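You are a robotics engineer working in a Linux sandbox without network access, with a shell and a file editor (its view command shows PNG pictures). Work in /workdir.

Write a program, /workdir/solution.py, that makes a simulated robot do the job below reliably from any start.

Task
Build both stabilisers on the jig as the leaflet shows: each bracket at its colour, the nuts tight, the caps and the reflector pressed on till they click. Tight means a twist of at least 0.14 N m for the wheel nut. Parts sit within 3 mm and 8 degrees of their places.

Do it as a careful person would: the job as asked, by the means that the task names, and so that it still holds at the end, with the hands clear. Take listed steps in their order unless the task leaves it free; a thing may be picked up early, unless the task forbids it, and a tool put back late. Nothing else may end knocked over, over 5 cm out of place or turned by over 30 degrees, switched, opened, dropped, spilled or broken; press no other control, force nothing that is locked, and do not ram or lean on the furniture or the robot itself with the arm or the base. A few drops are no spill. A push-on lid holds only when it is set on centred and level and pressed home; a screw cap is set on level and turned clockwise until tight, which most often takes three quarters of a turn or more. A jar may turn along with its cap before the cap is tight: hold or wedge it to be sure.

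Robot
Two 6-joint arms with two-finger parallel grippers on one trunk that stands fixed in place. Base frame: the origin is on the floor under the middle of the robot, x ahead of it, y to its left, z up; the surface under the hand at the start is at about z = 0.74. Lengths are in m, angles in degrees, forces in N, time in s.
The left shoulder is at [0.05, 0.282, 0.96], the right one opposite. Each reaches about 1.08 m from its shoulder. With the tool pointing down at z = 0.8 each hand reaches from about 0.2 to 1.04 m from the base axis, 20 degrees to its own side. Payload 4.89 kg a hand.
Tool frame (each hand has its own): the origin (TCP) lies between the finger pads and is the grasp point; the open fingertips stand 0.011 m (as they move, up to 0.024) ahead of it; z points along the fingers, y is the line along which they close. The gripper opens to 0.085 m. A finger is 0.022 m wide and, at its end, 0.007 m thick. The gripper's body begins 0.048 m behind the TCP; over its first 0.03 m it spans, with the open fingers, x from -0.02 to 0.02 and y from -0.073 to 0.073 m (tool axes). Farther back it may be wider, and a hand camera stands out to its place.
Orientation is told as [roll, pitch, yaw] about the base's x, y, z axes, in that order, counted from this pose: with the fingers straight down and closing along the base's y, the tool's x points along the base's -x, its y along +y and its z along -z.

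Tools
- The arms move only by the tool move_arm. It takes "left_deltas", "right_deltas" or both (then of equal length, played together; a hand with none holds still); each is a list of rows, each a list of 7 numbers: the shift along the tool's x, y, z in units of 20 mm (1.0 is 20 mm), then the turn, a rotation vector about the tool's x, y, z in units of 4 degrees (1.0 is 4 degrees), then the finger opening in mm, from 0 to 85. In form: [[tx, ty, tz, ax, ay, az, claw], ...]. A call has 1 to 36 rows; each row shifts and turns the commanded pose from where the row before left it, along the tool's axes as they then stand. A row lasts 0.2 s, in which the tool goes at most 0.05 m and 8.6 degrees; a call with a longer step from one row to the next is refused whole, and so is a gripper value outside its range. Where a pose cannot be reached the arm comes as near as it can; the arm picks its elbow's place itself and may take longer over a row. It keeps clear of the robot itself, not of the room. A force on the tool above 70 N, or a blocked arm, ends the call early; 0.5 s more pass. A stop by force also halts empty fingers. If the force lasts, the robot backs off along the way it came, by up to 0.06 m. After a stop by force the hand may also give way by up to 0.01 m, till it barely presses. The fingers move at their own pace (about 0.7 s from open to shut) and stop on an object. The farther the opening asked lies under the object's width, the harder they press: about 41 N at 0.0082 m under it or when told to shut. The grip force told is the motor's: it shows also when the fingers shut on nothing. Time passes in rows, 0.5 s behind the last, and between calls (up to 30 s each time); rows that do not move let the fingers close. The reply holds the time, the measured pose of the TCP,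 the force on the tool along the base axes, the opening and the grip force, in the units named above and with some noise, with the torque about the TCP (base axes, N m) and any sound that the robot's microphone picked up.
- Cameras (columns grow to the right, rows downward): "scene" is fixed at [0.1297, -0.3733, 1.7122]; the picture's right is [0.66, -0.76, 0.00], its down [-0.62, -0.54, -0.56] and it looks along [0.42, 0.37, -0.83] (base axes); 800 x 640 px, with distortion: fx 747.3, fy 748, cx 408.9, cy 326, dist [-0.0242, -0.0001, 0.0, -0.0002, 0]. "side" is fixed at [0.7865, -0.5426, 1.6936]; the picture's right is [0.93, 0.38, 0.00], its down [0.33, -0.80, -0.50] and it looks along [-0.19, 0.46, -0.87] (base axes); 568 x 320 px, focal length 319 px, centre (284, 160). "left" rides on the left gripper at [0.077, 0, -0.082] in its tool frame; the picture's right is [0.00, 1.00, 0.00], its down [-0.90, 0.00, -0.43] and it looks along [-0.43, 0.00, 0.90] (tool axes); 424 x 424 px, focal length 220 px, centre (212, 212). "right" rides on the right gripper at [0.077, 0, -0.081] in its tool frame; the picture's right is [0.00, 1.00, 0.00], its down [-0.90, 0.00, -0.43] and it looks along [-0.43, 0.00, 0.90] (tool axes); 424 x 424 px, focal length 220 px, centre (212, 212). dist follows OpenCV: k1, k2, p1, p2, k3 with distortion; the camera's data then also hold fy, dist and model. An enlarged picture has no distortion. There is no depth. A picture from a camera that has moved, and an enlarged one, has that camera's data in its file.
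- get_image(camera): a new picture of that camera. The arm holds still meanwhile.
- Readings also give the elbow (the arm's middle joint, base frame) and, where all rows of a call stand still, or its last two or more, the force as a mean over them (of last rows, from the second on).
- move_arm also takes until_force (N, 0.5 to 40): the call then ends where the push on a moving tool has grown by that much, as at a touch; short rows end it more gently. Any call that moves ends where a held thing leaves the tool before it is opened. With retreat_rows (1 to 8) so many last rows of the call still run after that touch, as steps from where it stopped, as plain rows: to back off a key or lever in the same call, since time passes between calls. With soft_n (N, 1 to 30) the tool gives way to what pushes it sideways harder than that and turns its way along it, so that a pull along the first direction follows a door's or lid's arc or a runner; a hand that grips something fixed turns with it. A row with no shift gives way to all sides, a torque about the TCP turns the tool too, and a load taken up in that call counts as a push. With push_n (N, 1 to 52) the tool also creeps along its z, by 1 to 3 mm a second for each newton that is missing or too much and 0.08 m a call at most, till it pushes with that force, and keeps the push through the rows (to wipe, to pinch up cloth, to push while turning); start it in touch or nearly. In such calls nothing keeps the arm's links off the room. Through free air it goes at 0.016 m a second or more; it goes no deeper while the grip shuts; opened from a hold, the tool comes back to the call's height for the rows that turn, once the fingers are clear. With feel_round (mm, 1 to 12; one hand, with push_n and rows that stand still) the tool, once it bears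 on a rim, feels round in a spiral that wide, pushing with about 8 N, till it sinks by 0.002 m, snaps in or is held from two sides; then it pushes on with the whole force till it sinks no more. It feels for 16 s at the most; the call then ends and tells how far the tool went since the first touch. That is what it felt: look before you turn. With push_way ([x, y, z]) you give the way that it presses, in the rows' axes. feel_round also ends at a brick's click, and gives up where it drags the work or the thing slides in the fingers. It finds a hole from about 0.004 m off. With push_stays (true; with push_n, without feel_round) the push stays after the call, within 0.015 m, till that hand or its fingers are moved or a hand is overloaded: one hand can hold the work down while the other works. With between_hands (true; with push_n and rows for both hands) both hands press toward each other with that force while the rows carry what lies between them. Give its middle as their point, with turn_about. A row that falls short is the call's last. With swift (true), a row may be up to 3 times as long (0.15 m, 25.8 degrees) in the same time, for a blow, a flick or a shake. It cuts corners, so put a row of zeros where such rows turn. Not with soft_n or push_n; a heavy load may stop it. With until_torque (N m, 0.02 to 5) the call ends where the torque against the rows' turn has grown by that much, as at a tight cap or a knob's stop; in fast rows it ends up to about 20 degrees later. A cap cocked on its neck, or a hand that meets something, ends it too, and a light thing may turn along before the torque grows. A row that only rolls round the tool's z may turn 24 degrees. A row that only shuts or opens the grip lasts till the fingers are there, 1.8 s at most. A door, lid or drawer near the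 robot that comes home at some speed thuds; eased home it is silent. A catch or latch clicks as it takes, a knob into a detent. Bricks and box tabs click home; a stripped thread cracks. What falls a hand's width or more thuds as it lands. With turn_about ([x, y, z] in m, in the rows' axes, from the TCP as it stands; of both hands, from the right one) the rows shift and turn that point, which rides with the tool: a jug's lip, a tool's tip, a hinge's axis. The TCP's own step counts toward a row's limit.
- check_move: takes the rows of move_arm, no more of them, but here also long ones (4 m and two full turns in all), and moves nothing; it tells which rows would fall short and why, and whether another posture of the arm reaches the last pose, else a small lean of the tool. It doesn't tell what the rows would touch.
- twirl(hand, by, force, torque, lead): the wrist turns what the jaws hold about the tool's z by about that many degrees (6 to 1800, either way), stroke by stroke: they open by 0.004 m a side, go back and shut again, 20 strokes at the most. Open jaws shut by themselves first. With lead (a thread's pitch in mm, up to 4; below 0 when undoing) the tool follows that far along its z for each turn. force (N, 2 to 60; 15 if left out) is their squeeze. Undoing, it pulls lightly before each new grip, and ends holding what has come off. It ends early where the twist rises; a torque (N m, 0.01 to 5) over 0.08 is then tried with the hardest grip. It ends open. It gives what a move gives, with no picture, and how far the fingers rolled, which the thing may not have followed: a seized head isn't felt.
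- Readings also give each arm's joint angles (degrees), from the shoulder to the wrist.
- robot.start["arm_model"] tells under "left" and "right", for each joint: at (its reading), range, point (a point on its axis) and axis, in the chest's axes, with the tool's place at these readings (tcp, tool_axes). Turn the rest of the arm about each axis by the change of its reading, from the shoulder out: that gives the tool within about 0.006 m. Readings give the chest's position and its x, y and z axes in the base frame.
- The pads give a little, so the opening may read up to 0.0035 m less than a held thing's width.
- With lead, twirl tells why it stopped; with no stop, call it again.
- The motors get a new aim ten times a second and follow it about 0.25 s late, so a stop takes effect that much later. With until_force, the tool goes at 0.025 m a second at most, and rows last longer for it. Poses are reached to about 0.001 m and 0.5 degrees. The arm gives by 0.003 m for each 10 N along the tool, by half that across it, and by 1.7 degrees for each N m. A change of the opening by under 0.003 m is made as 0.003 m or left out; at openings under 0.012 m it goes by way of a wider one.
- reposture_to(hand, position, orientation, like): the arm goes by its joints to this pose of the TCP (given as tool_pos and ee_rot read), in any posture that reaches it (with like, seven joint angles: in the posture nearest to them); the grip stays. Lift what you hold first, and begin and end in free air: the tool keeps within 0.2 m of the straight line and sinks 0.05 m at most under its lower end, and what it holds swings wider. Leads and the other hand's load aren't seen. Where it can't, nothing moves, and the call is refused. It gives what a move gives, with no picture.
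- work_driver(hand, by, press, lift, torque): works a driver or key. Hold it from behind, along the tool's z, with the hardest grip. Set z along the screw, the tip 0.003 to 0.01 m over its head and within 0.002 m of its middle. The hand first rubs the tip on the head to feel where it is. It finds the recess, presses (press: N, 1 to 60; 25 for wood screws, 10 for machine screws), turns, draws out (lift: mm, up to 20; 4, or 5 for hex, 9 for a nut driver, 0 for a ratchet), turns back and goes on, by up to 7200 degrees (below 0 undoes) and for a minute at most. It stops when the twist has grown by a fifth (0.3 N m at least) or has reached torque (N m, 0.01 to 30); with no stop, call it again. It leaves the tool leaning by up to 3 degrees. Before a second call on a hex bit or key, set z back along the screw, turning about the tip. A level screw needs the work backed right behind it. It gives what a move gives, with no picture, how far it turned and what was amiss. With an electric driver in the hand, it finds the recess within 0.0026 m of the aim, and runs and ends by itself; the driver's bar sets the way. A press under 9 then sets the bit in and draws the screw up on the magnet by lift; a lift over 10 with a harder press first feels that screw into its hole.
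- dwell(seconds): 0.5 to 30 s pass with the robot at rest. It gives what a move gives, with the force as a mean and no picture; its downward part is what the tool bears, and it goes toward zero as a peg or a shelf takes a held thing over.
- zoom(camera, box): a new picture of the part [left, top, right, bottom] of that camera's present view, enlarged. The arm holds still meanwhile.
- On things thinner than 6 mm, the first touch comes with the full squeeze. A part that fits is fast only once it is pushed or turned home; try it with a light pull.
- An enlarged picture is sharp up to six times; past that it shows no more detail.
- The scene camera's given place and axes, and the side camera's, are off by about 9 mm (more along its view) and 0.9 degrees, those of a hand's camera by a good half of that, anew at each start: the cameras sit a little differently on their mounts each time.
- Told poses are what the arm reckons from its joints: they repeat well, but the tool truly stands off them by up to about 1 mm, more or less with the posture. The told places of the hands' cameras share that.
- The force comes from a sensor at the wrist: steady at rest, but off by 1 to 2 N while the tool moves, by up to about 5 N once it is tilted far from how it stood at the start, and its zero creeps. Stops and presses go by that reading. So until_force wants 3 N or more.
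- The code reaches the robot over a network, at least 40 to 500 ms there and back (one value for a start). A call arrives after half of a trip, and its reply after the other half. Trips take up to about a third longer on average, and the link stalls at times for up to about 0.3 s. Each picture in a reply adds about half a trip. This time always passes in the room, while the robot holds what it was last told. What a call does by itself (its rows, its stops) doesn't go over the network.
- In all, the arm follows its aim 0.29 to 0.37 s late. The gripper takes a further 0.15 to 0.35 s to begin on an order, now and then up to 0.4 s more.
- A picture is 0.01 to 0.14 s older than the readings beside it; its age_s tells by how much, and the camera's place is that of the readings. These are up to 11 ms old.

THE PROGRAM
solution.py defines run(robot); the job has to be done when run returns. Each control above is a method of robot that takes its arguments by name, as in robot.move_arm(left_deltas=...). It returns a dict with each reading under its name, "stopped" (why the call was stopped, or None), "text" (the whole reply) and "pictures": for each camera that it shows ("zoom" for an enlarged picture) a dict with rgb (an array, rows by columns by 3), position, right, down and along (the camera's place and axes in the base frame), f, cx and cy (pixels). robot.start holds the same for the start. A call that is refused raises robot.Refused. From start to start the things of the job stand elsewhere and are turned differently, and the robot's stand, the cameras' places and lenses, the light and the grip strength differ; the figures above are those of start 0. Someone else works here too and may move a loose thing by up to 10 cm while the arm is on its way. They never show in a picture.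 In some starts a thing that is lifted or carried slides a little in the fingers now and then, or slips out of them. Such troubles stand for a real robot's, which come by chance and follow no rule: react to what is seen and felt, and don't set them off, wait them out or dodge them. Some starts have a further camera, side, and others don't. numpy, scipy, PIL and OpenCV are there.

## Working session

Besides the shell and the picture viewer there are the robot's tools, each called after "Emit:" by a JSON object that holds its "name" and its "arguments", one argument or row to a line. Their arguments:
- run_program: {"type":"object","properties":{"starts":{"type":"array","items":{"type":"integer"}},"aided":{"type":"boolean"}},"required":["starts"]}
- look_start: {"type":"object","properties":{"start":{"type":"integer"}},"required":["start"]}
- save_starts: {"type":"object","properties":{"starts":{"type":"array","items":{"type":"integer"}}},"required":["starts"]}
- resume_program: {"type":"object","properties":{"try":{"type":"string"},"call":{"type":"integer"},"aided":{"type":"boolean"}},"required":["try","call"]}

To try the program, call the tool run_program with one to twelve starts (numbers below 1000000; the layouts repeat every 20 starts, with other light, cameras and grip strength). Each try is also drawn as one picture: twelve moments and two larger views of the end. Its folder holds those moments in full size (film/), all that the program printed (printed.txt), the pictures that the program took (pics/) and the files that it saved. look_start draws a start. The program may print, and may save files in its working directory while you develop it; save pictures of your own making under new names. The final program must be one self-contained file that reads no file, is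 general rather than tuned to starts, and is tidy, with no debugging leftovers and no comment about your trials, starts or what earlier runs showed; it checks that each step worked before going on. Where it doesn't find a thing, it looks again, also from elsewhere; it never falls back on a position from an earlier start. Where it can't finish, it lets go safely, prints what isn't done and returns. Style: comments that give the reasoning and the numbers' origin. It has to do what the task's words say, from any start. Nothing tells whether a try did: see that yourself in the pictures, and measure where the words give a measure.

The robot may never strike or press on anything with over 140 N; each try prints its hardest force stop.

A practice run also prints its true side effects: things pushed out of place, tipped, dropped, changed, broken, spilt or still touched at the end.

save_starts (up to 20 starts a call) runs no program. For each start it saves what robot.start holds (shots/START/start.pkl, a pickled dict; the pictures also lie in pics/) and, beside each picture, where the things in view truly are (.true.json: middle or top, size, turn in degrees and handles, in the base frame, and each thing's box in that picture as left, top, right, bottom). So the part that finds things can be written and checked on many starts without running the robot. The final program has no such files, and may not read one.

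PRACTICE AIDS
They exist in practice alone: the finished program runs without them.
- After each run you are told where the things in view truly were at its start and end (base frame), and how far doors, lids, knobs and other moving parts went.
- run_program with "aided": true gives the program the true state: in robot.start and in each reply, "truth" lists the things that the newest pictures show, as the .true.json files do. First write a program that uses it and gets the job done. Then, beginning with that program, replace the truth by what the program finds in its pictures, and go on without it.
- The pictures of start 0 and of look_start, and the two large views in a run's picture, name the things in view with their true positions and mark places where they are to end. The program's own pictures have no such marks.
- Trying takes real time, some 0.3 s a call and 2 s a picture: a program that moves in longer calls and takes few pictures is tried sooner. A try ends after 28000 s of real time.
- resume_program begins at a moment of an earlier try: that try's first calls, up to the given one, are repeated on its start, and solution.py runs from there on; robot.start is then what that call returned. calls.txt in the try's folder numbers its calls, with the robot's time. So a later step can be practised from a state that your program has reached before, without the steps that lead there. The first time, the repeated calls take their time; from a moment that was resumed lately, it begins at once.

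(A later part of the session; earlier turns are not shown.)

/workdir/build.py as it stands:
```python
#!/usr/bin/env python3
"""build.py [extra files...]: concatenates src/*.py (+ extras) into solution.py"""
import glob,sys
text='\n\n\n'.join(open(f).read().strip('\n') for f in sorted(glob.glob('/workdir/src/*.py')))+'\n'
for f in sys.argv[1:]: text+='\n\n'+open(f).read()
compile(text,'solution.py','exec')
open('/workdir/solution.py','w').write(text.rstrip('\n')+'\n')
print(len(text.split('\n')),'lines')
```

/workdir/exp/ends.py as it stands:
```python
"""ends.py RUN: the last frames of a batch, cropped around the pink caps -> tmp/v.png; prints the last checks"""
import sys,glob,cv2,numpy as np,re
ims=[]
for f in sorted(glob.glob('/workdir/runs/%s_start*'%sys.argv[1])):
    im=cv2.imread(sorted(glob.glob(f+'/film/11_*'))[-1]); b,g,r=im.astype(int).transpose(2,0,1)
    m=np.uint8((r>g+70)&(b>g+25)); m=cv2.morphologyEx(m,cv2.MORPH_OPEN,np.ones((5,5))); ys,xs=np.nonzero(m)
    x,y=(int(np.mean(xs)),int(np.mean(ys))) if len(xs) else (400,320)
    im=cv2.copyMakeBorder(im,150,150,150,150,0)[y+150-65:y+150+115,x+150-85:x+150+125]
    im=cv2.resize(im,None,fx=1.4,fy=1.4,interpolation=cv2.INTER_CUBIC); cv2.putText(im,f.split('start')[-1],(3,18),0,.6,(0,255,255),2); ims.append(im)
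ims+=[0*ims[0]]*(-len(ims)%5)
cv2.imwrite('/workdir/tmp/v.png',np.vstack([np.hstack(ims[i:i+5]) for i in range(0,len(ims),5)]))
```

```bash
cd /workdir && ls && wc -l src/*.py && cat exp/all.sh && (time bash exp/all.sh | cut -c1-250) 2>&1 | tail -40
```

```text
build.py
exp
pics
runs
shots
solution.py
src
start0
tmp
    17 src/a_head.py
   286 src/b_geom.py
   192 src/c_shapes.py
   158 src/d_vision.py
   295 src/e_find.py
   299 src/f_arm.py
   258 src/g_plan.py
   198 src/h_hands.py
    84 src/i_look.py
   388 src/j_job.py
  2175 total
#!/bin/bash
cd /workdir/exp; export OMP_NUM_THREADS=1 OPENBLAS_NUM_THREADS=1
(timeout 540 python3 d1.py 0 1 2 3 4 5 6 7 8 9 > ../tmp/a.txt 2>&1 & timeout 540 python3 d1.py 10 11 12 13 14 15 16 17 18 19 > ../tmp/b.txt 2>&1; wait); cat ../tmp/a.txt ../tmp/b.txt
0 24s ['tab [-410.  -916.9] [294. 597.]', 'L[87. 22.]0.83', 'L[  84. -710.]0.79', 'clutter []'] min board 0.37 board 0.43 spacer 0.50
1 26s ['bolt [577. 238. 785.] off 5.2 tilt 0/0', 'tab [-412.  -913.3] [296. 598.]', 'L[  84. -711.]0.73', 'L[ 76. -33.]0.67', 'clutter []'] min board 0.40 board 0.41 jig 0.49
2 27s ['tab [-455. -862.] [295. 598.]', 'L[95.  0.]0.84', 'L[  85. -710.]0.80', 'clutter []'] min board 0.38 board 0.41 spacer 0.44
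3 21s ['tab [-499.  -822.4] [295. 598.]', 'L[82.  3.]0.83', 'L[  85. -711.]0.63', 'clutter []'] min board 0.43 board 0.44 stand 0.56
4 31s ['tab [-458. -924.] [294. 598.]', 'L[  85. -708.]0.86', 'L[94.  1.]0.83', 'clutter []'] min board 0.45 jig 0.46 board 0.47
5 17s ['tab [-499. -996.] [291. 598.]', 'L[74.  7.]0.84', 'L[  85. -710.]0.80', 'clutter []'] min board 0.39 board 0.41 stand 0.54
6 22s ['tab [-499. -835.] [293. 599.]', 'L[95. -0.]0.87', 'L[  85. -711.]0.69', 'clutter []'] min board 0.44 board 0.45 bolt 0.52
7 18s ['tab [ -395. -1046.] [293. 598.]', 'L[  84. -710.]0.81', 'L[ 68. -37.]0.75', 'clutter []'] min board 0.41 board 0.46 jig 0.55
8 34s ['tab [-499. -854.] [293. 598.]', 'L[ 81. -18.]0.83', 'L[  86. -710.]0.61', 'clutter []'] min board 0.38 board 0.40 bolt 0.43
9 34s ['tab [-457. -928.] [293. 598.]', 'L[72. -8.]0.80', 'L[  84. -710.]0.78', 'clutter []'] min board 0.40 board 0.41 stand 0.48
326 MB
10 33s ['tab [-399. -834.] [293. 598.]', 'L[55. 27.]0.73', 'L[  84. -710.]0.66', 'clutter []'] min board 0.36 board 0.41 bolt 0.50
11 26s ['tab [-498. -853.] [294. 597.]', 'L[79. 15.]0.83', 'L[  85. -710.]0.74', 'clutter []'] min board 0.41 board 0.44 jig 0.53
12 21s ['tab [ -499. -1046.] [291. 598.]', 'L[95.  0.]0.88', 'L[  85. -710.]0.80', 'clutter []'] min board 0.42 board 0.42 bush 0.60
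13 23s ['tab [-401. -836.] [295. 600.]', 'L[94.  0.]0.79', 'L[  85. -711.]0.68', 'clutter []'] min board 0.41 board 0.43 bolt 0.55
14 22s ['tab [-499. -838.] [295. 598.]', 'L[58. -8.]0.86', 'L[  85. -712.]0.60', 'clutter []'] min board 0.41 board 0.41 jig 0.53
15 21s ['tab [-499. -835.] [291. 599.]', 'L[78.  1.]0.85', 'L[  85. -711.]0.57', 'clutter []'] min board 0.46 board 0.47 spacer 0.52
16 20s ['tab [-500. -836.] [294. 598.]', 'L[84. 10.]0.83', 'L[  86. -710.]0.65', 'clutter []'] min board 0.44 board 0.44 spacer 0.52
17 20s ['tab [-453. -862.] [293. 598.]', 'L[94. -0.]0.84', 'L[  83. -710.]0.81', 'clutter []'] min board 0.33 board 0.44 jig 0.56
18 19s ['tab [-455. -856.] [295. 600.]', 'L[85. -6.]0.85', 'L[  83. -710.]0.77', 'clutter []'] min board 0.40 board 0.41 bolt 0.52
19 21s ['tab [-450.  -962.2] [294. 598.]', 'L[62. -1.]0.90', 'L[  84. -711.]0.82', 'clutter []'] min board 0.39 board 0.45 stand 0.53
323 MB

real	4m15.983s
user	7m58.963s
sys	0m1.362s
```

```bash
cd /workdir && python3 exp/ends.py 041; ls runs | grep 041; for s in 45 35; do d=$(ls -d runs/*041*_$s* 2>/dev/null | head -1); echo $d; done
```

```text
041_start20
041_start26
041_start29
041_start30
041_start31
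041_start32
041_start33
041_start34
041_start35
041_start37
041_start44
041_start45
```

View /workdir/tmp/v.png

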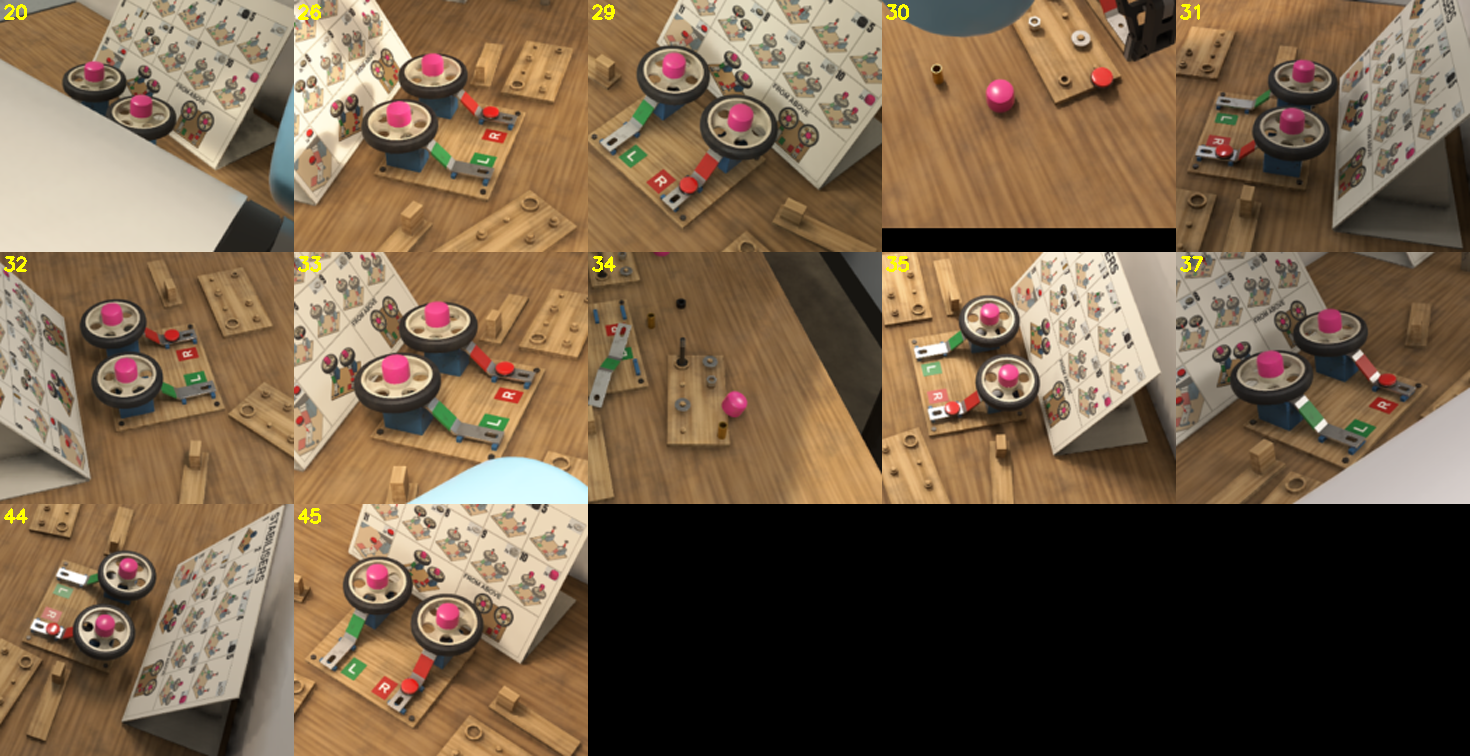

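```bash
cd /workdir && for s in 45 35; do echo == $s; cat runs/041_start$s/printed.txt | cut -c1-200 | tail -8; grep -E "TROUBLE|found|set down|put aside" runs/041_start$s/log.txt | cut -c1-170; done; cat exp/wrap.py
```

```text
== 45
Setback: the washer is no longer where it was.
Setback: the nut can't be got at.
TO DO 0
 104   87.8  put aside bush [890.77  83.9  747.81] ax[0. 0.] s0.76
 116  153.8  set down bush
 130  179.7  found bush [625.24  20.51 739.95] ax[-0. -0.] s0.69
 221  360.4  put aside washer [768.54   3.42 750.73] ax[-15.31   0.74] s0.56
 225  373.2  !! TROUBLE the washer is no longer where it was
 235  387.0  found washer [797.99 119.61 756.65] ax[ 8.26 17.28] s0.53
 519  988.5  put aside washer [797.99 119.61 756.65] ax[ 8.26 17.28] s0.53
 519  988.5  !! TROUBLE the washer can't be got at
 536 1031.8  found washer [658.27 230.68 759.26] ax[0. 0.] s0.63
 603 1331.5  put aside nut [1193.42 -513.35  744.23] ax[ 1.04 31.84] s0.50 yaw 154.7
 603 1331.5  !! TROUBLE the nut can't be got at
 708 1442.6  found nut [614.51 173.63 757.82] ax[-0. -0.] s0.71 yaw 128.9
== 35
Setback: the bush has slid in the fingers.
Setback: the wheel isn't on its seat.
Setback: the nut slipped out of the fingers.
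TO DO 0
 348  492.0  !! TROUBLE the bush has slid in the fingers
 348  492.0  set down bush
 362  511.6  found bush [577.23 -69.68 740.09] ax[-0. -0.] s0.67
 390  553.5  put aside bush [ 530.12 -291.86  747.25] ax[-14.23  88.74] s0.64
 400  568.0  set down bush
 414  588.0  found bush [ 578.27 -129.2   739.82] ax[-0. -0.] s0.64
 471  682.0  !! TROUBLE the wheel isn't on its seat
 475  686.2  found at seat wheel [844.89 -32.77 814.62] ax[-0.39 -0.13] s0.61
 636 1087.3  !! TROUBLE the nut slipped out of the fingers
 648 1099.0  found nut [ 537.13 -287.39  739.79] ax[0. 0.] s0.57 yaw 154.6
# ---- development wrapper (never part of the final program)
import pickle,time,os,traceback,glob,json
np.set_printoptions(precision=2,suppress=True,linewidth=220)
_LOG=open('log.txt','w'); _S={'calls':0,'clock':0,'t0':time.time(),'depth':0,'pic':0}
def log(*a): print('%4d %6.1f'%(_S['calls'],_S['clock']),' '*_S['depth'],*a,file=_LOG,flush=True)
class _Robot:
    def __init__(s,r,start=None): s._r=r; s.start=start or r.start; s.Refused=r.Refused
    def __getattr__(s,n):
        f=getattr(s._r,n)
        def call(**k):
            r=f(**k); _S['calls']+=1; _S['clock']=r.get('clock',_S['clock'])
            extra=[l for l in r['text'].split('\n') if l and not l.startswith(('left','right','chest','clock'))] if n!='zoom' else []
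            opts={a:b for a,b in k.items() if not a.endswith('deltas')}
            if n!='zoom' and (r.get('stopped') or extra or n!='move_arm' or 'push_n' in k):
                h=k.get('hand') or ('left' if 'left_deltas' in k else 'right')
                log('  >',n,opts,'|',(r.get('stopped') or '')[:14]+(r.get('stopped') or '').split(':',1)[-1][:34],[l for l in extra if not l.startswith('stopped in row') or 'as much as was asked' not in l],1000*np.array(r.get(h+'_tool_pos',0)),'F',r.get(h+'_wrist_force'),'M',r.get(h+'_moment'),r.get(h+'_grip_width'),r.get(h+'_joint angles',[0])[-1])
            return r
        return call
def _d(b): return '%s %s ax%s s%.2f'%(b.kind,b.T[:3,3],rotvec(aligning(Z,b.axis))[:2],b.score)+(' yaw %.1f'%heading(b.T[:3,0]) if b.kind in SYMMETRY or b.kind in('jig','nut') else '')
def _hook(cls,name,before=None,after=None):
    if not hasattr(cls,name): return
    f=getattr(cls,name)
    def g(s,*a,**k):
        c=before(s,*a,**k) if before else None
        r=f(s,*a,**k)
        if after: after(s,r,c,*a,**k)
        return r
    setattr(cls,name,g)
def _B(b):
    if b is None: return None
    sh=[k for k,v in SHAPES.items() if v is b.shape]
    return (b.kind,b.T,b.score,sh[0] if sh else (b.shape.middle,b.shape.extent))
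def _U(t):
    if t is None: return None
    b=Body(t[0],t[1],SHAPES[t[3]] if isinstance(t[3],str) else Shape([Box(*np.array([t[3][0]-t[3][1]/2,t[3][0]+t[3][1]/2]).T)])); b.score=t[2]; return b
_G=('fixed','loose','lost','clutter')
def _state(job):
    b=job.bench
    return dict(start=job.robot.start,calls=_S['calls'],jig=_B(b.jig),**{g:[_B(x) for x in getattr(b,g)] for g in _G},built={s:[_B(x) for x in l] for s,l in b.built.items()},
        arms={s:dict({k:v for k,v in vars(a).items() if k not in('robot','lens','reply','part')},part=_B(a.part)) for s,a in job.arms.items()},
        extra={k:v for k,v in vars(job).items() if k not in('robot','bench','arms')},bextra={k:v for k,v in vars(b).items() if k not in('jig','built')+_G})
def _save(job,tag):
    st=_state(job)
    if not os.path.exists('start.pkl'): pickle.dump(st['start'],open('start.pkl','wb'))
    st.pop('start'); pickle.dump(st,open('cp_%d.pkl'%_S['calls'],'wb')); log('== %s  [cp %d] cpu %.0f real %.0f'%(tag,_S['calls'],time.process_time(),time.time()-_S['t0']))
def _load(robot,folder,calls):
    st=pickle.load(open('%s/cp_%d.pkl'%(folder,calls),'rb')); job=Job(_Robot(robot,pickle.load(open(folder+'/start.pkl','rb')))); _S['calls']=calls
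    b=job.bench; b.jig=_U(st['jig']); b.built={s:[_U(x) for x in l] for s,l in st['built'].items()}
    for g in _G: setattr(b,g,[_U(x) for x in st[g]])
    for s,a in job.arms.items(): vars(a).update(st['arms'][s]); a.part=_U(a.part)
    vars(job).update(st['extra']); vars(b).update(st['bextra'])
    return job
_nm=Job.next_move
def _nm2(s,stuck=False):
    try: return _nm(s,stuck)
    except Trouble: raise
    except Exception: log('!! TROUBLE BUG',traceback.format_exc()); print('BUG'); raise
Job.next_move=_nm2
_hook(Job,'found_at_seat',None,lambda s,r,c,st:r and log('found at seat',_d(s.bench.loose[-1])))
_hook(Job,'drag',lambda s,p:log('drag',_d(p)))
_hook(Job,'next_move',lambda s,**k:_save(s,'move: %s %d'%s.to_do()[0][:2]+' lost %s'%[b.kind for b in s.bench.lost]*bool(s.bench.lost)))
_hook(Job,'put_on',lambda s,arm,step:_save(s,'put on %s'%arm.name))
_hook(Job,'screw_on',lambda s,*a:_save(s,'screw'))
_hook(Job,'press_home',lambda s,*a:_save(s,'press'))
_hook(Job,'put_aside',lambda s,p:log('put aside',_d(p)))
_hook(Job,'set_down',lambda s,a:log('set down',a.part.kind))
_hook(Job,'take_stock',None,lambda s,r,c,v:log('stock: short',r,'weak',[_d(b) for b in s.bench.loose if b.score<.45]))
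_hook(Job,'find_again',lambda s:log('find again',_d(s.bench.lost[-1])),lambda s,r,c:log('found',_d(s.bench.loose[-1])))
_hook(Job,'measure',lambda s,b,*a,**k:b.T.copy(),lambda s,r,c,b,*a,**k:log('measure',_d(b),'moved',b.T[:3,3]-c[:3,3],'' if r else 'FAILED'))
_hook(Job,'measure_in_hand',None,lambda s,r,c,a:log('in hand',a.in_hand[:3,3],'lean',rotvec(aligning(-Z,a.in_hand[:3,2]))[:2],'s%.2f moved %.2f w %.1f'%(a.part.score,r,a.opening)))
_hook(Job,'grasp',lambda s,p,pl:log('pick',p.kind,pl.arm.name,'cost %.2f open %.0f'%(pl.cost,pl.opening),pl.hold.T[:3,3],'tilt %.0f'%angle(pl.hold.T[:3,2],-Z),'posture',np.array(pl.arm.posture(pl.hold.T))))
_hook(Job,'lower',None,lambda s,r,c,a,*x:log('lowered: short %.2f'%r,'F',a.force,'at',a.T[:3,3],'posture',np.array(a.posture(a.T))))
_hook(Arm,'settle',lambda s,T,*a:T[:3,3]-s.T[:3,3],lambda s,r,c,T,*a:log('settle',c,'->',T[:3,3]-s.T[:3,3]))
VERBOSE=os.path.exists('/workdir/tmp/verbose')
if VERBOSE: _hook(Arm,'play',lambda s,poses,*a,**k:poses[-1][:3,3]-s.aim[:3,3],lambda s,r,c,poses,*a,**k:log('    play',s.name,len(poses),'by',c,'T-goal',s.T[:3,3]-poses[-1][:3,3],'T-aim',s.T[:3,3]-s.aim[:3,3],'sd',np.sqrt(np.diag(s.doubt)),'F',s.force,k))
_ti=Trouble.__init__
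def _tinit(s,*a): _ti(s,*a); log('!! TROUBLE',*a)
Trouble.__init__=_tinit
def run(robot):
    try:
        if 'arm_model' in robot.start and 'pictures' in robot.start and robot.start['clock']==0:
            job=Job(_Robot(robot))
        else:
            _r=json.load(open('/workdir/tmp/resume.json')); job=_load(robot,*(_r[os.getcwd().split('start')[-1]] if isinstance(_r,dict) else _r))
            if 'resumed' in globals(): resumed(job)
        job.work(); job.withdraw(); _save(job,'end, to do %d'%len(job.to_do())); print('TO DO',len(job.to_do()))
    except BaseException:
        log(traceback.format_exc()); print('CRASH')
```

```bash
cd /workdir && python3 build.py && cat src/a_head.py src/e_find.py
```

```text
2178 lines
"""Build both stabilisers on the jig, in the order of the leaflet.

Every thing on the bench has a model of a few boxes and tubes.  The same model serves to measure
its pose (its edges are fitted to enlarged hand-camera pictures), to tell what it hides, and to keep
the gripper clear of it.  Each step looks, grips, measures the part in the fingers, sets it on by
feel, and looks again to check.  Lengths are in mm, angles in degrees, poses are 4 x 4 matrices in
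the base frame.
"""
import functools
import itertools
from collections import namedtuple

import cv2
import numpy as np
from scipy.optimize import least_squares
from scipy.spatial.transform import Rotation



# ------------------------------------------------------------------------------------ finding things by their colours

COLOURS = ["wood", "pale", "table", "light", "dark", "brass", "pink", "red", "green", "blue"]
RANDOM = np.random.default_rng(0)


def ramp(x, low, high):
    return np.clip((x - low) / (high - low), 0, 1)


def tints(rgb):
    """Logarithms of red over green, of blue over green, and of green."""
    r, g, b = np.moveaxis(np.log(rgb.astype(np.float32) + 4), -1, 0)
    return np.stack([r - g, b - g, g], axis=-1)


def commonest_tint(views):
    """The tint of the table's wood, which is the reference that takes out a camera's colour cast."""
    samples = np.vstack([tints(cv2.blur(view.rgb, (5, 5))[::8, ::8]).reshape(-1, 3) for view in views])
    middle = np.median(samples, axis=0)
    for width in 0.1, 0.05, 0.03, 0.03:
        middle = np.median(samples[apart(samples, middle) < width], axis=0)
    return middle.astype(np.float32)


def colour_evidence(rgb, wood):
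    """For each of COLOURS a map from -1 (not that colour) to 1.  The limits lie in the gaps between the
    things' tints: against the wood, grey is at red -0.21 and blue 0.3, the paler boards at red -0.05."""
    red, blue, bright = np.moveaxis(tints(rgb) - wood, -1, 0)
    bare = np.hypot(red, blue) < 0.08
    if bare.mean() > 0.05:  # each picture has its own exposure
        red, bright = red - np.median(red[bare]), bright - np.median(bright[bare])
    # The boards differ from the table by less than the light does from place to place.
    pale = 0.08 * bright - red
    usual = cv2.blur(pale * bare, (241, 241)) / (cv2.blur(np.float32(bare), (241, 241)) + 0.01)
    pale = ramp(cv2.GaussianBlur(pale - usual, (0, 0), 1.2), -0.03, 0.06)
    hueless = ramp(red, 0.3, 0.15) * ramp(red, -0.45, -0.33) * ramp(blue, 0.55, 0.45) * ramp(blue, -0.32, -0.2)
    grey, wooden = hueless * ramp(blue, 0.04, 0.14), hueless * ramp(np.abs(blue), 0.13, 0.07)
    maps = [wooden, wooden * pale, 1 - wooden * pale, grey * ramp(bright, -0.6, -0.3),
            hueless * ramp(bright, 0.3, -0.1) * ramp(0.5 * (blue - red) - 0.12 * bright, 0.06, 0.14),
            ramp(blue, -0.14, -0.28) * ramp(red, 0.55, 0.4) * ramp(red, -0.25, -0.1),
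            ramp(red, 0.05, 0.25) * ramp(blue, 0.45, 0.6), ramp(red, 0.3, 0.55) * ramp(blue, 0.6, 0.45) * ramp(blue, -0.4, -0.25),
            ramp(red, -0.38, -0.6) * ramp(blue, 0.35, 0.2), ramp(red, -0.28, -0.4) * ramp(blue, 0.38, 0.5)]
    return np.float16([2 * share - 1 for share in maps])


# What gives each kind away: a spot of this colour and radius.
SPOTS = {"jig": ("blue", 22), "board": ("pale", 50), "stand": ("pale", 22), "wheel": ("light", 40),
         "green bracket": ("green", 14), "red bracket": ("red", 14), "cap": ("pink", 19), "reflector": ("red", 14),
         "bush": ("brass", 8), "bolt": ("dark", 5), "washer": ("light", 13), "nut": ("light", 9), "spacer": ("dark", 10)}
FIXTURES = ("jig", "leaflet", "board", "stand")  # these stand level on the table
HEX_TURNS = {"bolt": (0, 20, 40), "nut": (0, 20, 40)}  # a hexagon's fit finds its way from 10 degrees off
CELL = 2.0  # mm per cell of a top view


def turned_over(part):
    """The part upside down, with much the same outline."""
    patches = part.shape.paint[0]
    middle = np.average(patches[:, :3], axis=0, weights=np.linalg.norm(patches[:, 3:], axis=1))
    return part.at(turned(part.T, rot(part.T[:3, 1], 180), apply(part.T, middle * (part.kind.endswith("bracket"), 0, 1))))


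def fall(body, others):
    """How far a body would sink till it rests; None if it floats, or sticks in something, by over 5 mm."""
    points, drops = body_points(body), np.arange(-5, 5.6, 0.5)
    gaps = np.array([clearance(points - (0, 0, drop, 0), others, 0.0) for drop in drops])
    drop = drops[gaps > gaps.max() - 0.3].max()
    return drop if drop < 5.1 and gaps.max() > -3 else None


class Search:
    """Pictures of a part of the bench, and what in them is not yet accounted for."""

    def __init__(self, views, low, high, known=()):
        self.views, self.known, self.coarse, self.evidence = views, [], [], []
        self.ceiling = 130 if known else 70  # a part may come to rest on what has been built
        self.confine(low, high)
        for view in views:
            shrink = max(1, round(view.scale(view.at_height(view.size / 2, TABLE))))  # to about a pixel per mm
            width, height = (view.size // shrink).astype(int)
            rgb = cv2.resize(view.rgb[:height * shrink, :width * shrink], (width, height), interpolation=cv2.INTER_AREA)
            self.coarse.append(View(view.T, view.f / shrink, view.centre / shrink, vec(width, height), rgb))
            self.coarse[-1].screens = view.screens
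            self.evidence.append(colour_evidence(rgb, view.arm.wood))
            self.evidence[-1][:, [0, -1]] = self.evidence[-1][:, :, [0, -1]] = 0  # all that is out of view lands here
            for body in view.screens:
                self.evidence[-1][:, self.silhouette(self.coarse[-1], body, body.shape.solids, 3)] = 0
        for body in known:
            self.account_for(body)

    def confine(self, low, high):
        self.low, self.cells = vec(*low[:2], TABLE), tuple(int(n) for n in np.subtract(high, low)[:2] / CELL)

    @staticmethod
    def silhouette(view, body, solids, margin):
        mask = np.zeros(view.size[::-1].astype(int), np.uint8)
        for solid in solids:
            points = solid.corners() if isinstance(solid, Box) else solid.skin_points(max(solid.radius / 4, 2))
            pixels = np.clip(view.project(apply(body.T, points)), -1e4, 1e4)
            cv2.fillConvexPoly(mask, cv2.convexHull(np.round(pixels).astype(np.int32)), 1)
        return cv2.dilate(mask, np.ones((2 * margin + 1, 2 * margin + 1), np.uint8)) > 0

    def account_for(self, body):
        """Its own colours no longer count where it is seen, and what is missing there may be hidden by it."""
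        self.known.append(body)
        solids = body.shape.solids
        for view, evidence in zip(self.coarse, self.evidence):
            hidden = self.silhouette(view, body, [s for s in solids if s.colour != "pale"], 0)
            face = hidden & (evidence[COLOURS.index("light")] > 0.5)
            evidence[:, hidden] = np.maximum(evidence[:, hidden], 0)
            for colour in {s.colour for s in solids} - {None}:
                evidence[COLOURS.index(colour), self.silhouette(view, body, [s for s in solids if s.colour == colour], 1)] = 0
            if body.kind == "wheel" and face.any():  # steel that lies on it is bluer by 0.1 than its cream
                blue = tints(cv2.blur(view.rgb, (3, 3)))[face, 1]
                evidence[COLOURS.index("light"), face] = ramp(blue - np.median(blue), 0.04, 0.08)
            if body.kind == "leaflet":  # the print has all colours
                evidence[:, self.silhouette(view, body, solids, 3)] = 0

    def from_above(self, colour, height):
        """How many pictures show a colour, less how many don't, on a level over the table; and how many tell."""
        total, telling = np.zeros((2, *self.cells[::-1]), np.float32)
        for view, evidence in zip(self.coarse, self.evidence):
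            lens = np.array([[view.f, 0, view.centre[0] - 0.5], [0, view.f, view.centre[1] - 0.5], [0, 0, 1]])
            plane = np.column_stack([CELL * X, CELL * Y, self.low + height * Z - view.eye])
            level = cv2.warpPerspective(np.float32(evidence[COLOURS.index(colour)]), lens @ view.T[:3, :3].T @ plane,
                                        self.cells, flags=cv2.INTER_LINEAR | cv2.WARP_INVERSE_MAP)
            total, telling = total + level, telling + np.abs(level)
        return total, telling

    def wood(self):
        """A top view of the table's level: 1 where all pictures show wood, -1 where none does, 0 where none tells."""
        total, telling = self.from_above("wood", 0)
        return total / (telling + 0.3)

    def table(self):
        """The corners of the table, as far as it is seen: most rows and columns of wood end there, or sooner."""
        count, labels, stats, _ = cv2.connectedComponentsWithStats(cv2.erode(np.uint8(self.wood() > 0.4), np.ones((7, 7))))
        wood = labels == 1 + stats[1:, cv2.CC_STAT_AREA].argmax()
        ends = [[np.flatnonzero(row)[[0, -1]] for row in rows if row.any()] for rows in (wood, wood.T)]
        low, high = ([np.percentile(np.array(e)[:, i], share) + margin for e in ends] for i, share, margin in ((0, 15, -3), (1, 85, 3)))
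        return self.low[:2] + CELL * vec(*low), self.low[:2] + CELL * vec(*high)

    def clutter(self):
        """Boxes, 100 mm high, on whatever else hides the wood."""
        strange = np.uint8(self.wood() < -0.3)
        for body in self.known:
            corners = cv2.convexHull(np.int32((body.outline() - self.low)[:, :2] / CELL))
            cv2.polylines(cv2.fillConvexPoly(strange, corners, 0), [corners], True, 0, round(100 / CELL))
        strange = cv2.morphologyEx(np.pad(strange[10:-10, 10:-10], 10), cv2.MORPH_OPEN, np.ones((5, 5)))
        return [Body("clutter", pose(self.low), Shape([Box(CELL * vec(x, x + width), CELL * vec(y, y + depth), (0, 100))]))
                for x, y, width, depth, _ in cv2.connectedComponentsWithStats(strange)[2][1:]]

    def leaflet_edges(self):
        """Guesses at the leaflets: their lower edge is where the wood ends along 420 mm, well before the table does."""
        wood, half, strip = self.wood(), round(210 / CELL), round(30 / CELL)
        pattern = np.full((2 * (half + strip), 2 * strip), 0.5, np.float32)
        pattern[strip:-strip, strip:] = -1
        match = cv2.filter2D(wood, -1, pattern / np.abs(pattern).sum(), borderType=cv2.BORDER_CONSTANT)[:, :-3 * strip]
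        while match.max() > 0.25:
            row, column = np.unravel_index(match.argmax(), match.shape)
            match[max(row - 2 * half, 0):row + 2 * half] = 0
            yield [(Body("leaflet", flat_pose(*self.low + CELL * vec(column, row + slide, 0), yaw)), 0)
                   for yaw in (0, 5, -5, 10, -10) for slide in (0, 8, -8)]

    def spots(self, kind):
        """Points where the pictures agree on a spot like that of a kind, the clearest first."""
        (colour, radius), levels = SPOTS[kind], []
        heights = [8] if colour == "pale" else range(8, self.ceiling, 14)
        for height in heights:
            total, telling = self.from_above(colour, height)
            share = ((total + telling) / (2 * telling + 1)) ** 2
            levels.append(cv2.GaussianBlur(share, (0, 0), 0.5 * radius / CELL) - cv2.GaussianBlur(share, (0, 0), 1.6 * radius / CELL))
        levels = np.array(levels)
        while levels.max() > 0.04:
            level, row, column = np.unravel_index(levels.argmax(), levels.shape)
            yield self.low + (CELL * column, CELL * row, heights[level])
            near = round(1.5 * radius / CELL) + 3
            levels[:, max(row - near, 0):row + near, max(column - near, 0):column + near] = 0

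    def rate(self, shape, turns, middles, views, every=1):
        """For many poses of a shape: the area seen in the right colours less that in wrong ones, and their sum."""
        patches, colours = shape.paint
        patches, colours = np.float32(patches[::every]), np.array([COLOURS.index(c) for c in colours[::every]])
        turns = np.float32(turns).transpose(0, 2, 1)
        points, normals = np.float32(patches[:, :3] - shape.middle) @ turns + np.float32(middles)[:, None], patches[:, 3:] @ turns
        right = seen = np.zeros(len(turns))
        for i in views:
            view, evidence = self.coarse[i], self.evidence[i]
            rays = points - np.float32(view.eye)
            local = rays @ np.float32(view.T[:3, :3])
            depth = np.maximum(local[..., 2], 1)
            column, row = (np.clip(view.f * local[..., k] / depth + view.centre[k], 0, view.size[k] - 1).astype(int) for k in (0, 1))
            votes = evidence[colours, row, column] * np.maximum(-np.einsum("ijk,ijk->ij", rays, normals), 0) / depth
            right, seen = right + votes.sum(axis=1), seen + np.abs(votes).sum(axis=1)
        return right, seen

    def climb(self, kind, spot, posture):
        """The pose near a spot that covers the right colours best: many random ones, the better bred on.

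        With a posture (a rotation) only its turns about the vertical are tried."""
        shape, views = SHAPES[kind], [i for i, view in enumerate(self.coarse) if view.shows(spot[None], border=-10)[0]]
        count, rounds = round(shape.radius * (8 if posture is not None else 20)) + 100, 20 if posture is not None else 32
        shifting, turning = np.ones(3) - Z * (kind in FIXTURES), Z if posture is not None else np.ones(3)
        if posture is None:
            turns = Rotation.from_quat(RANDOM.normal(size=(count, 4))).as_matrix()
        else:
            turns = rot(RANDOM.uniform(-1, 1, (count, 1)) * Z, 180) @ posture
        anchors = shape.paint[0][np.array(shape.paint[1]) == SPOTS[kind][0], :3] - shape.middle
        middles = RANDOM.normal(spot, 0.4 * SPOTS[kind][1], (count, 3)) - np.einsum("nij,nj->ni", turns, RANDOM.choice(anchors, count))
        middles[:, 2] = TABLE + shape.middle[2] if kind in FIXTURES else middles[:, 2]
        scores = self.rate(shape, turns, middles, views, 3)[0]
        for stride, kept in zip(np.geomspace(1.5 * np.sqrt(shape.radius), 0.5, rounds), np.geomspace(rounds, 1, rounds).astype(int)):
            best = np.argsort(-scores)[:kept]
            steps = RANDOM.normal(0, stride, (2, 10 * kept, 3)) * RANDOM.random((2, 10 * kept, 1))
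            steps[:, ::10] = 0
            turns = rot(steps[0] * turning, 80 / shape.radius) @ np.repeat(turns[best], 10, axis=0)
            middles = steps[1] * shifting + np.repeat(middles[best], 10, axis=0)
            scores = self.rate(shape, turns, middles, views, 3 if kept > 6 else 1)[0]
            best = scores.reshape(kept, 10).argmax(axis=1) + 10 * np.arange(kept)
            turns, middles, scores = turns[best], middles[best], scores[best]
        return Body(kind, pose(middles[0] - turns[0] @ shape.middle, turns[0]))

    def purity(self, body):
        """From -1 to 1: how far the body, where it is seen, has its own colours."""
        right, seen = self.rate(body.shape, body.T[None, :3, :3], body.middle[None], range(len(self.views)))
        return right[0] / (seen[0] + 0.3 * body.shape.radius ** 2)

    def guesses(self, kind, spot):
        """Rough poses of a thing at a spot, each with the degrees by which it may yet tilt."""
        if kind in FIXTURES:
            body = self.climb(kind, spot, np.eye(3))
            shapes = [body.shape, SHAPES["mirrored board"]] if kind == "board" else [body.shape]
            return [(Body(kind, pose(body.middle, body.T[:3, :3] @ rot(Z, turn)) @ pose(-shape.middle), shape), 0)
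                    for shape in shapes for turn in ((0, 180) if kind in ("board", "stand") else [0])]
        askew = self.climb(kind, spot, None)
        if self.purity(askew) < 0.2:
            return []
        upright = self.climb(kind, spot, np.eye(3))
        guesses = [(upright, 0), (askew, 8), (self.climb(kind, spot, rot(X, 90)), 2)]
        # Colours say little about which way up a part is, how a squat one leans, or how a hexagon is turned.
        guesses += [(turned_over(body), tilt) for body, tilt in guesses if kind not in REVERSIBLE]
        guesses += [(upright.at(turned(upright.T, rot(way(a), 22), upright.middle)), 8) for a in range(0, 360, 60)]
        return [(body.at(body.T @ flat_pose(0, 0, 0, turn)), tilt) for body, tilt in guesses
                for turn in HEX_TURNS.get(kind, [0]) if self.purity(body) > 0.1]

    def best_fit(self, guesses):
        """Of some guesses, the one that rests on something and whose edges fit best; or None."""
        fits, around = [], np.vstack([np.zeros((0, 3)), *(guess.outline() for guess, _ in guesses)])
        views = self.coarse if any(guess.kind == "leaflet" for guess, _ in guesses) else self.views
        views = [view.cropped(around, 15) for view in views if view.shows(around, border=0).any()]
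        for guess, tilt in guesses:
            if fits and fits[-1][0] > 0.75:
                break
            near = [b for b in self.known if apart(b.middle, guess.middle) < b.shape.radius + guess.shape.radius + 100]
            fixture = guess.kind in FIXTURES
            fit = refine(guess, views, (4, 4, 0 if fixture else 4, tilt, tilt, 8), near, max(3.0, guess.shape.radius / 22))
            drop = fall(fit, near)
            fit.T = fit.T if fixture or drop is None else shifted(fit.T, -drop * Z)
            # A few edges, at the rim of one picture or peeping out from under something, fit almost anything.
            shown = sum(view.shows(fit.outline(), () if fixture else near).mean() for view in self.views)
            fit.score *= min(1, shown / 1.5) ** 0.5
            if drop is None and "bracket" not in fit.kind:  # it rests on nothing known; a bracket's stand is found later
                fit.score -= 0.2
            plausible = fixture or self.purity(fit) > 0.1 and clearance(body_points(fit), near, 0) > -4
            if plausible and fit.score > (0.25 if fixture else SURE):
                fits.append((fit.score - 0.005 * tilt, fit))  # most things stand upright or lie level
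        return max(fits, key=lambda entry: entry[0], default=(0, None))[1]

    def usual_places(self, kind):
        """Guesses from what is known so far: a stand under a raised bracket, and the parts on a board's pegs."""
        for body in self.known:
            if kind == "stand" and "bracket" in body.kind and angle(body.axis, Z) < 5:
                yield [(Body(kind, flat_pose(*body.T[:2, 3], TABLE, heading(body.T[:3, 0]))), 0)]
            for x, y, z in BOARD_PLACES.get(kind, []) if body.kind == "board" else []:
                place = body.T @ flat_pose(x, y * np.sign(body.shape.middle[1]), z)
                yield [(Body(kind, place @ flat_pose(0, 0, 0, turn)), 0) for turn in HEX_TURNS.get(kind, [0])]

    def find(self, kind, count):
        """Up to so many things of a kind, the likeliest; they are then accounted for."""
        found = []
        unexplained = (spot for spot in itertools.islice(self.spots(kind), 2 * count + 8) if all(b.distance(spot) > 8 for b in found))
        leads = itertools.chain(self.usual_places(kind), (self.guesses(kind, spot) for spot in unexplained))
        for guesses in self.leaflet_edges() if kind == "leaflet" else leads:
            body = self.best_fit(guesses)
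            if body:
                twins = [b for b in found if np.linalg.norm(b.middle - body.middle) < 0.8 * body.shape.extent[:2].min()]
                found[:] = [b for b in found if b not in twins] + [max([body, *twins], key=lambda b: b.score)]
            if sum(b.score > 0.5 for b in found) >= count:
                break
        found = sorted(found, key=lambda b: -b.score - 0.5 * self.purity(b))[:count]
        for body in found:
            self.account_for(body)
        return found
```

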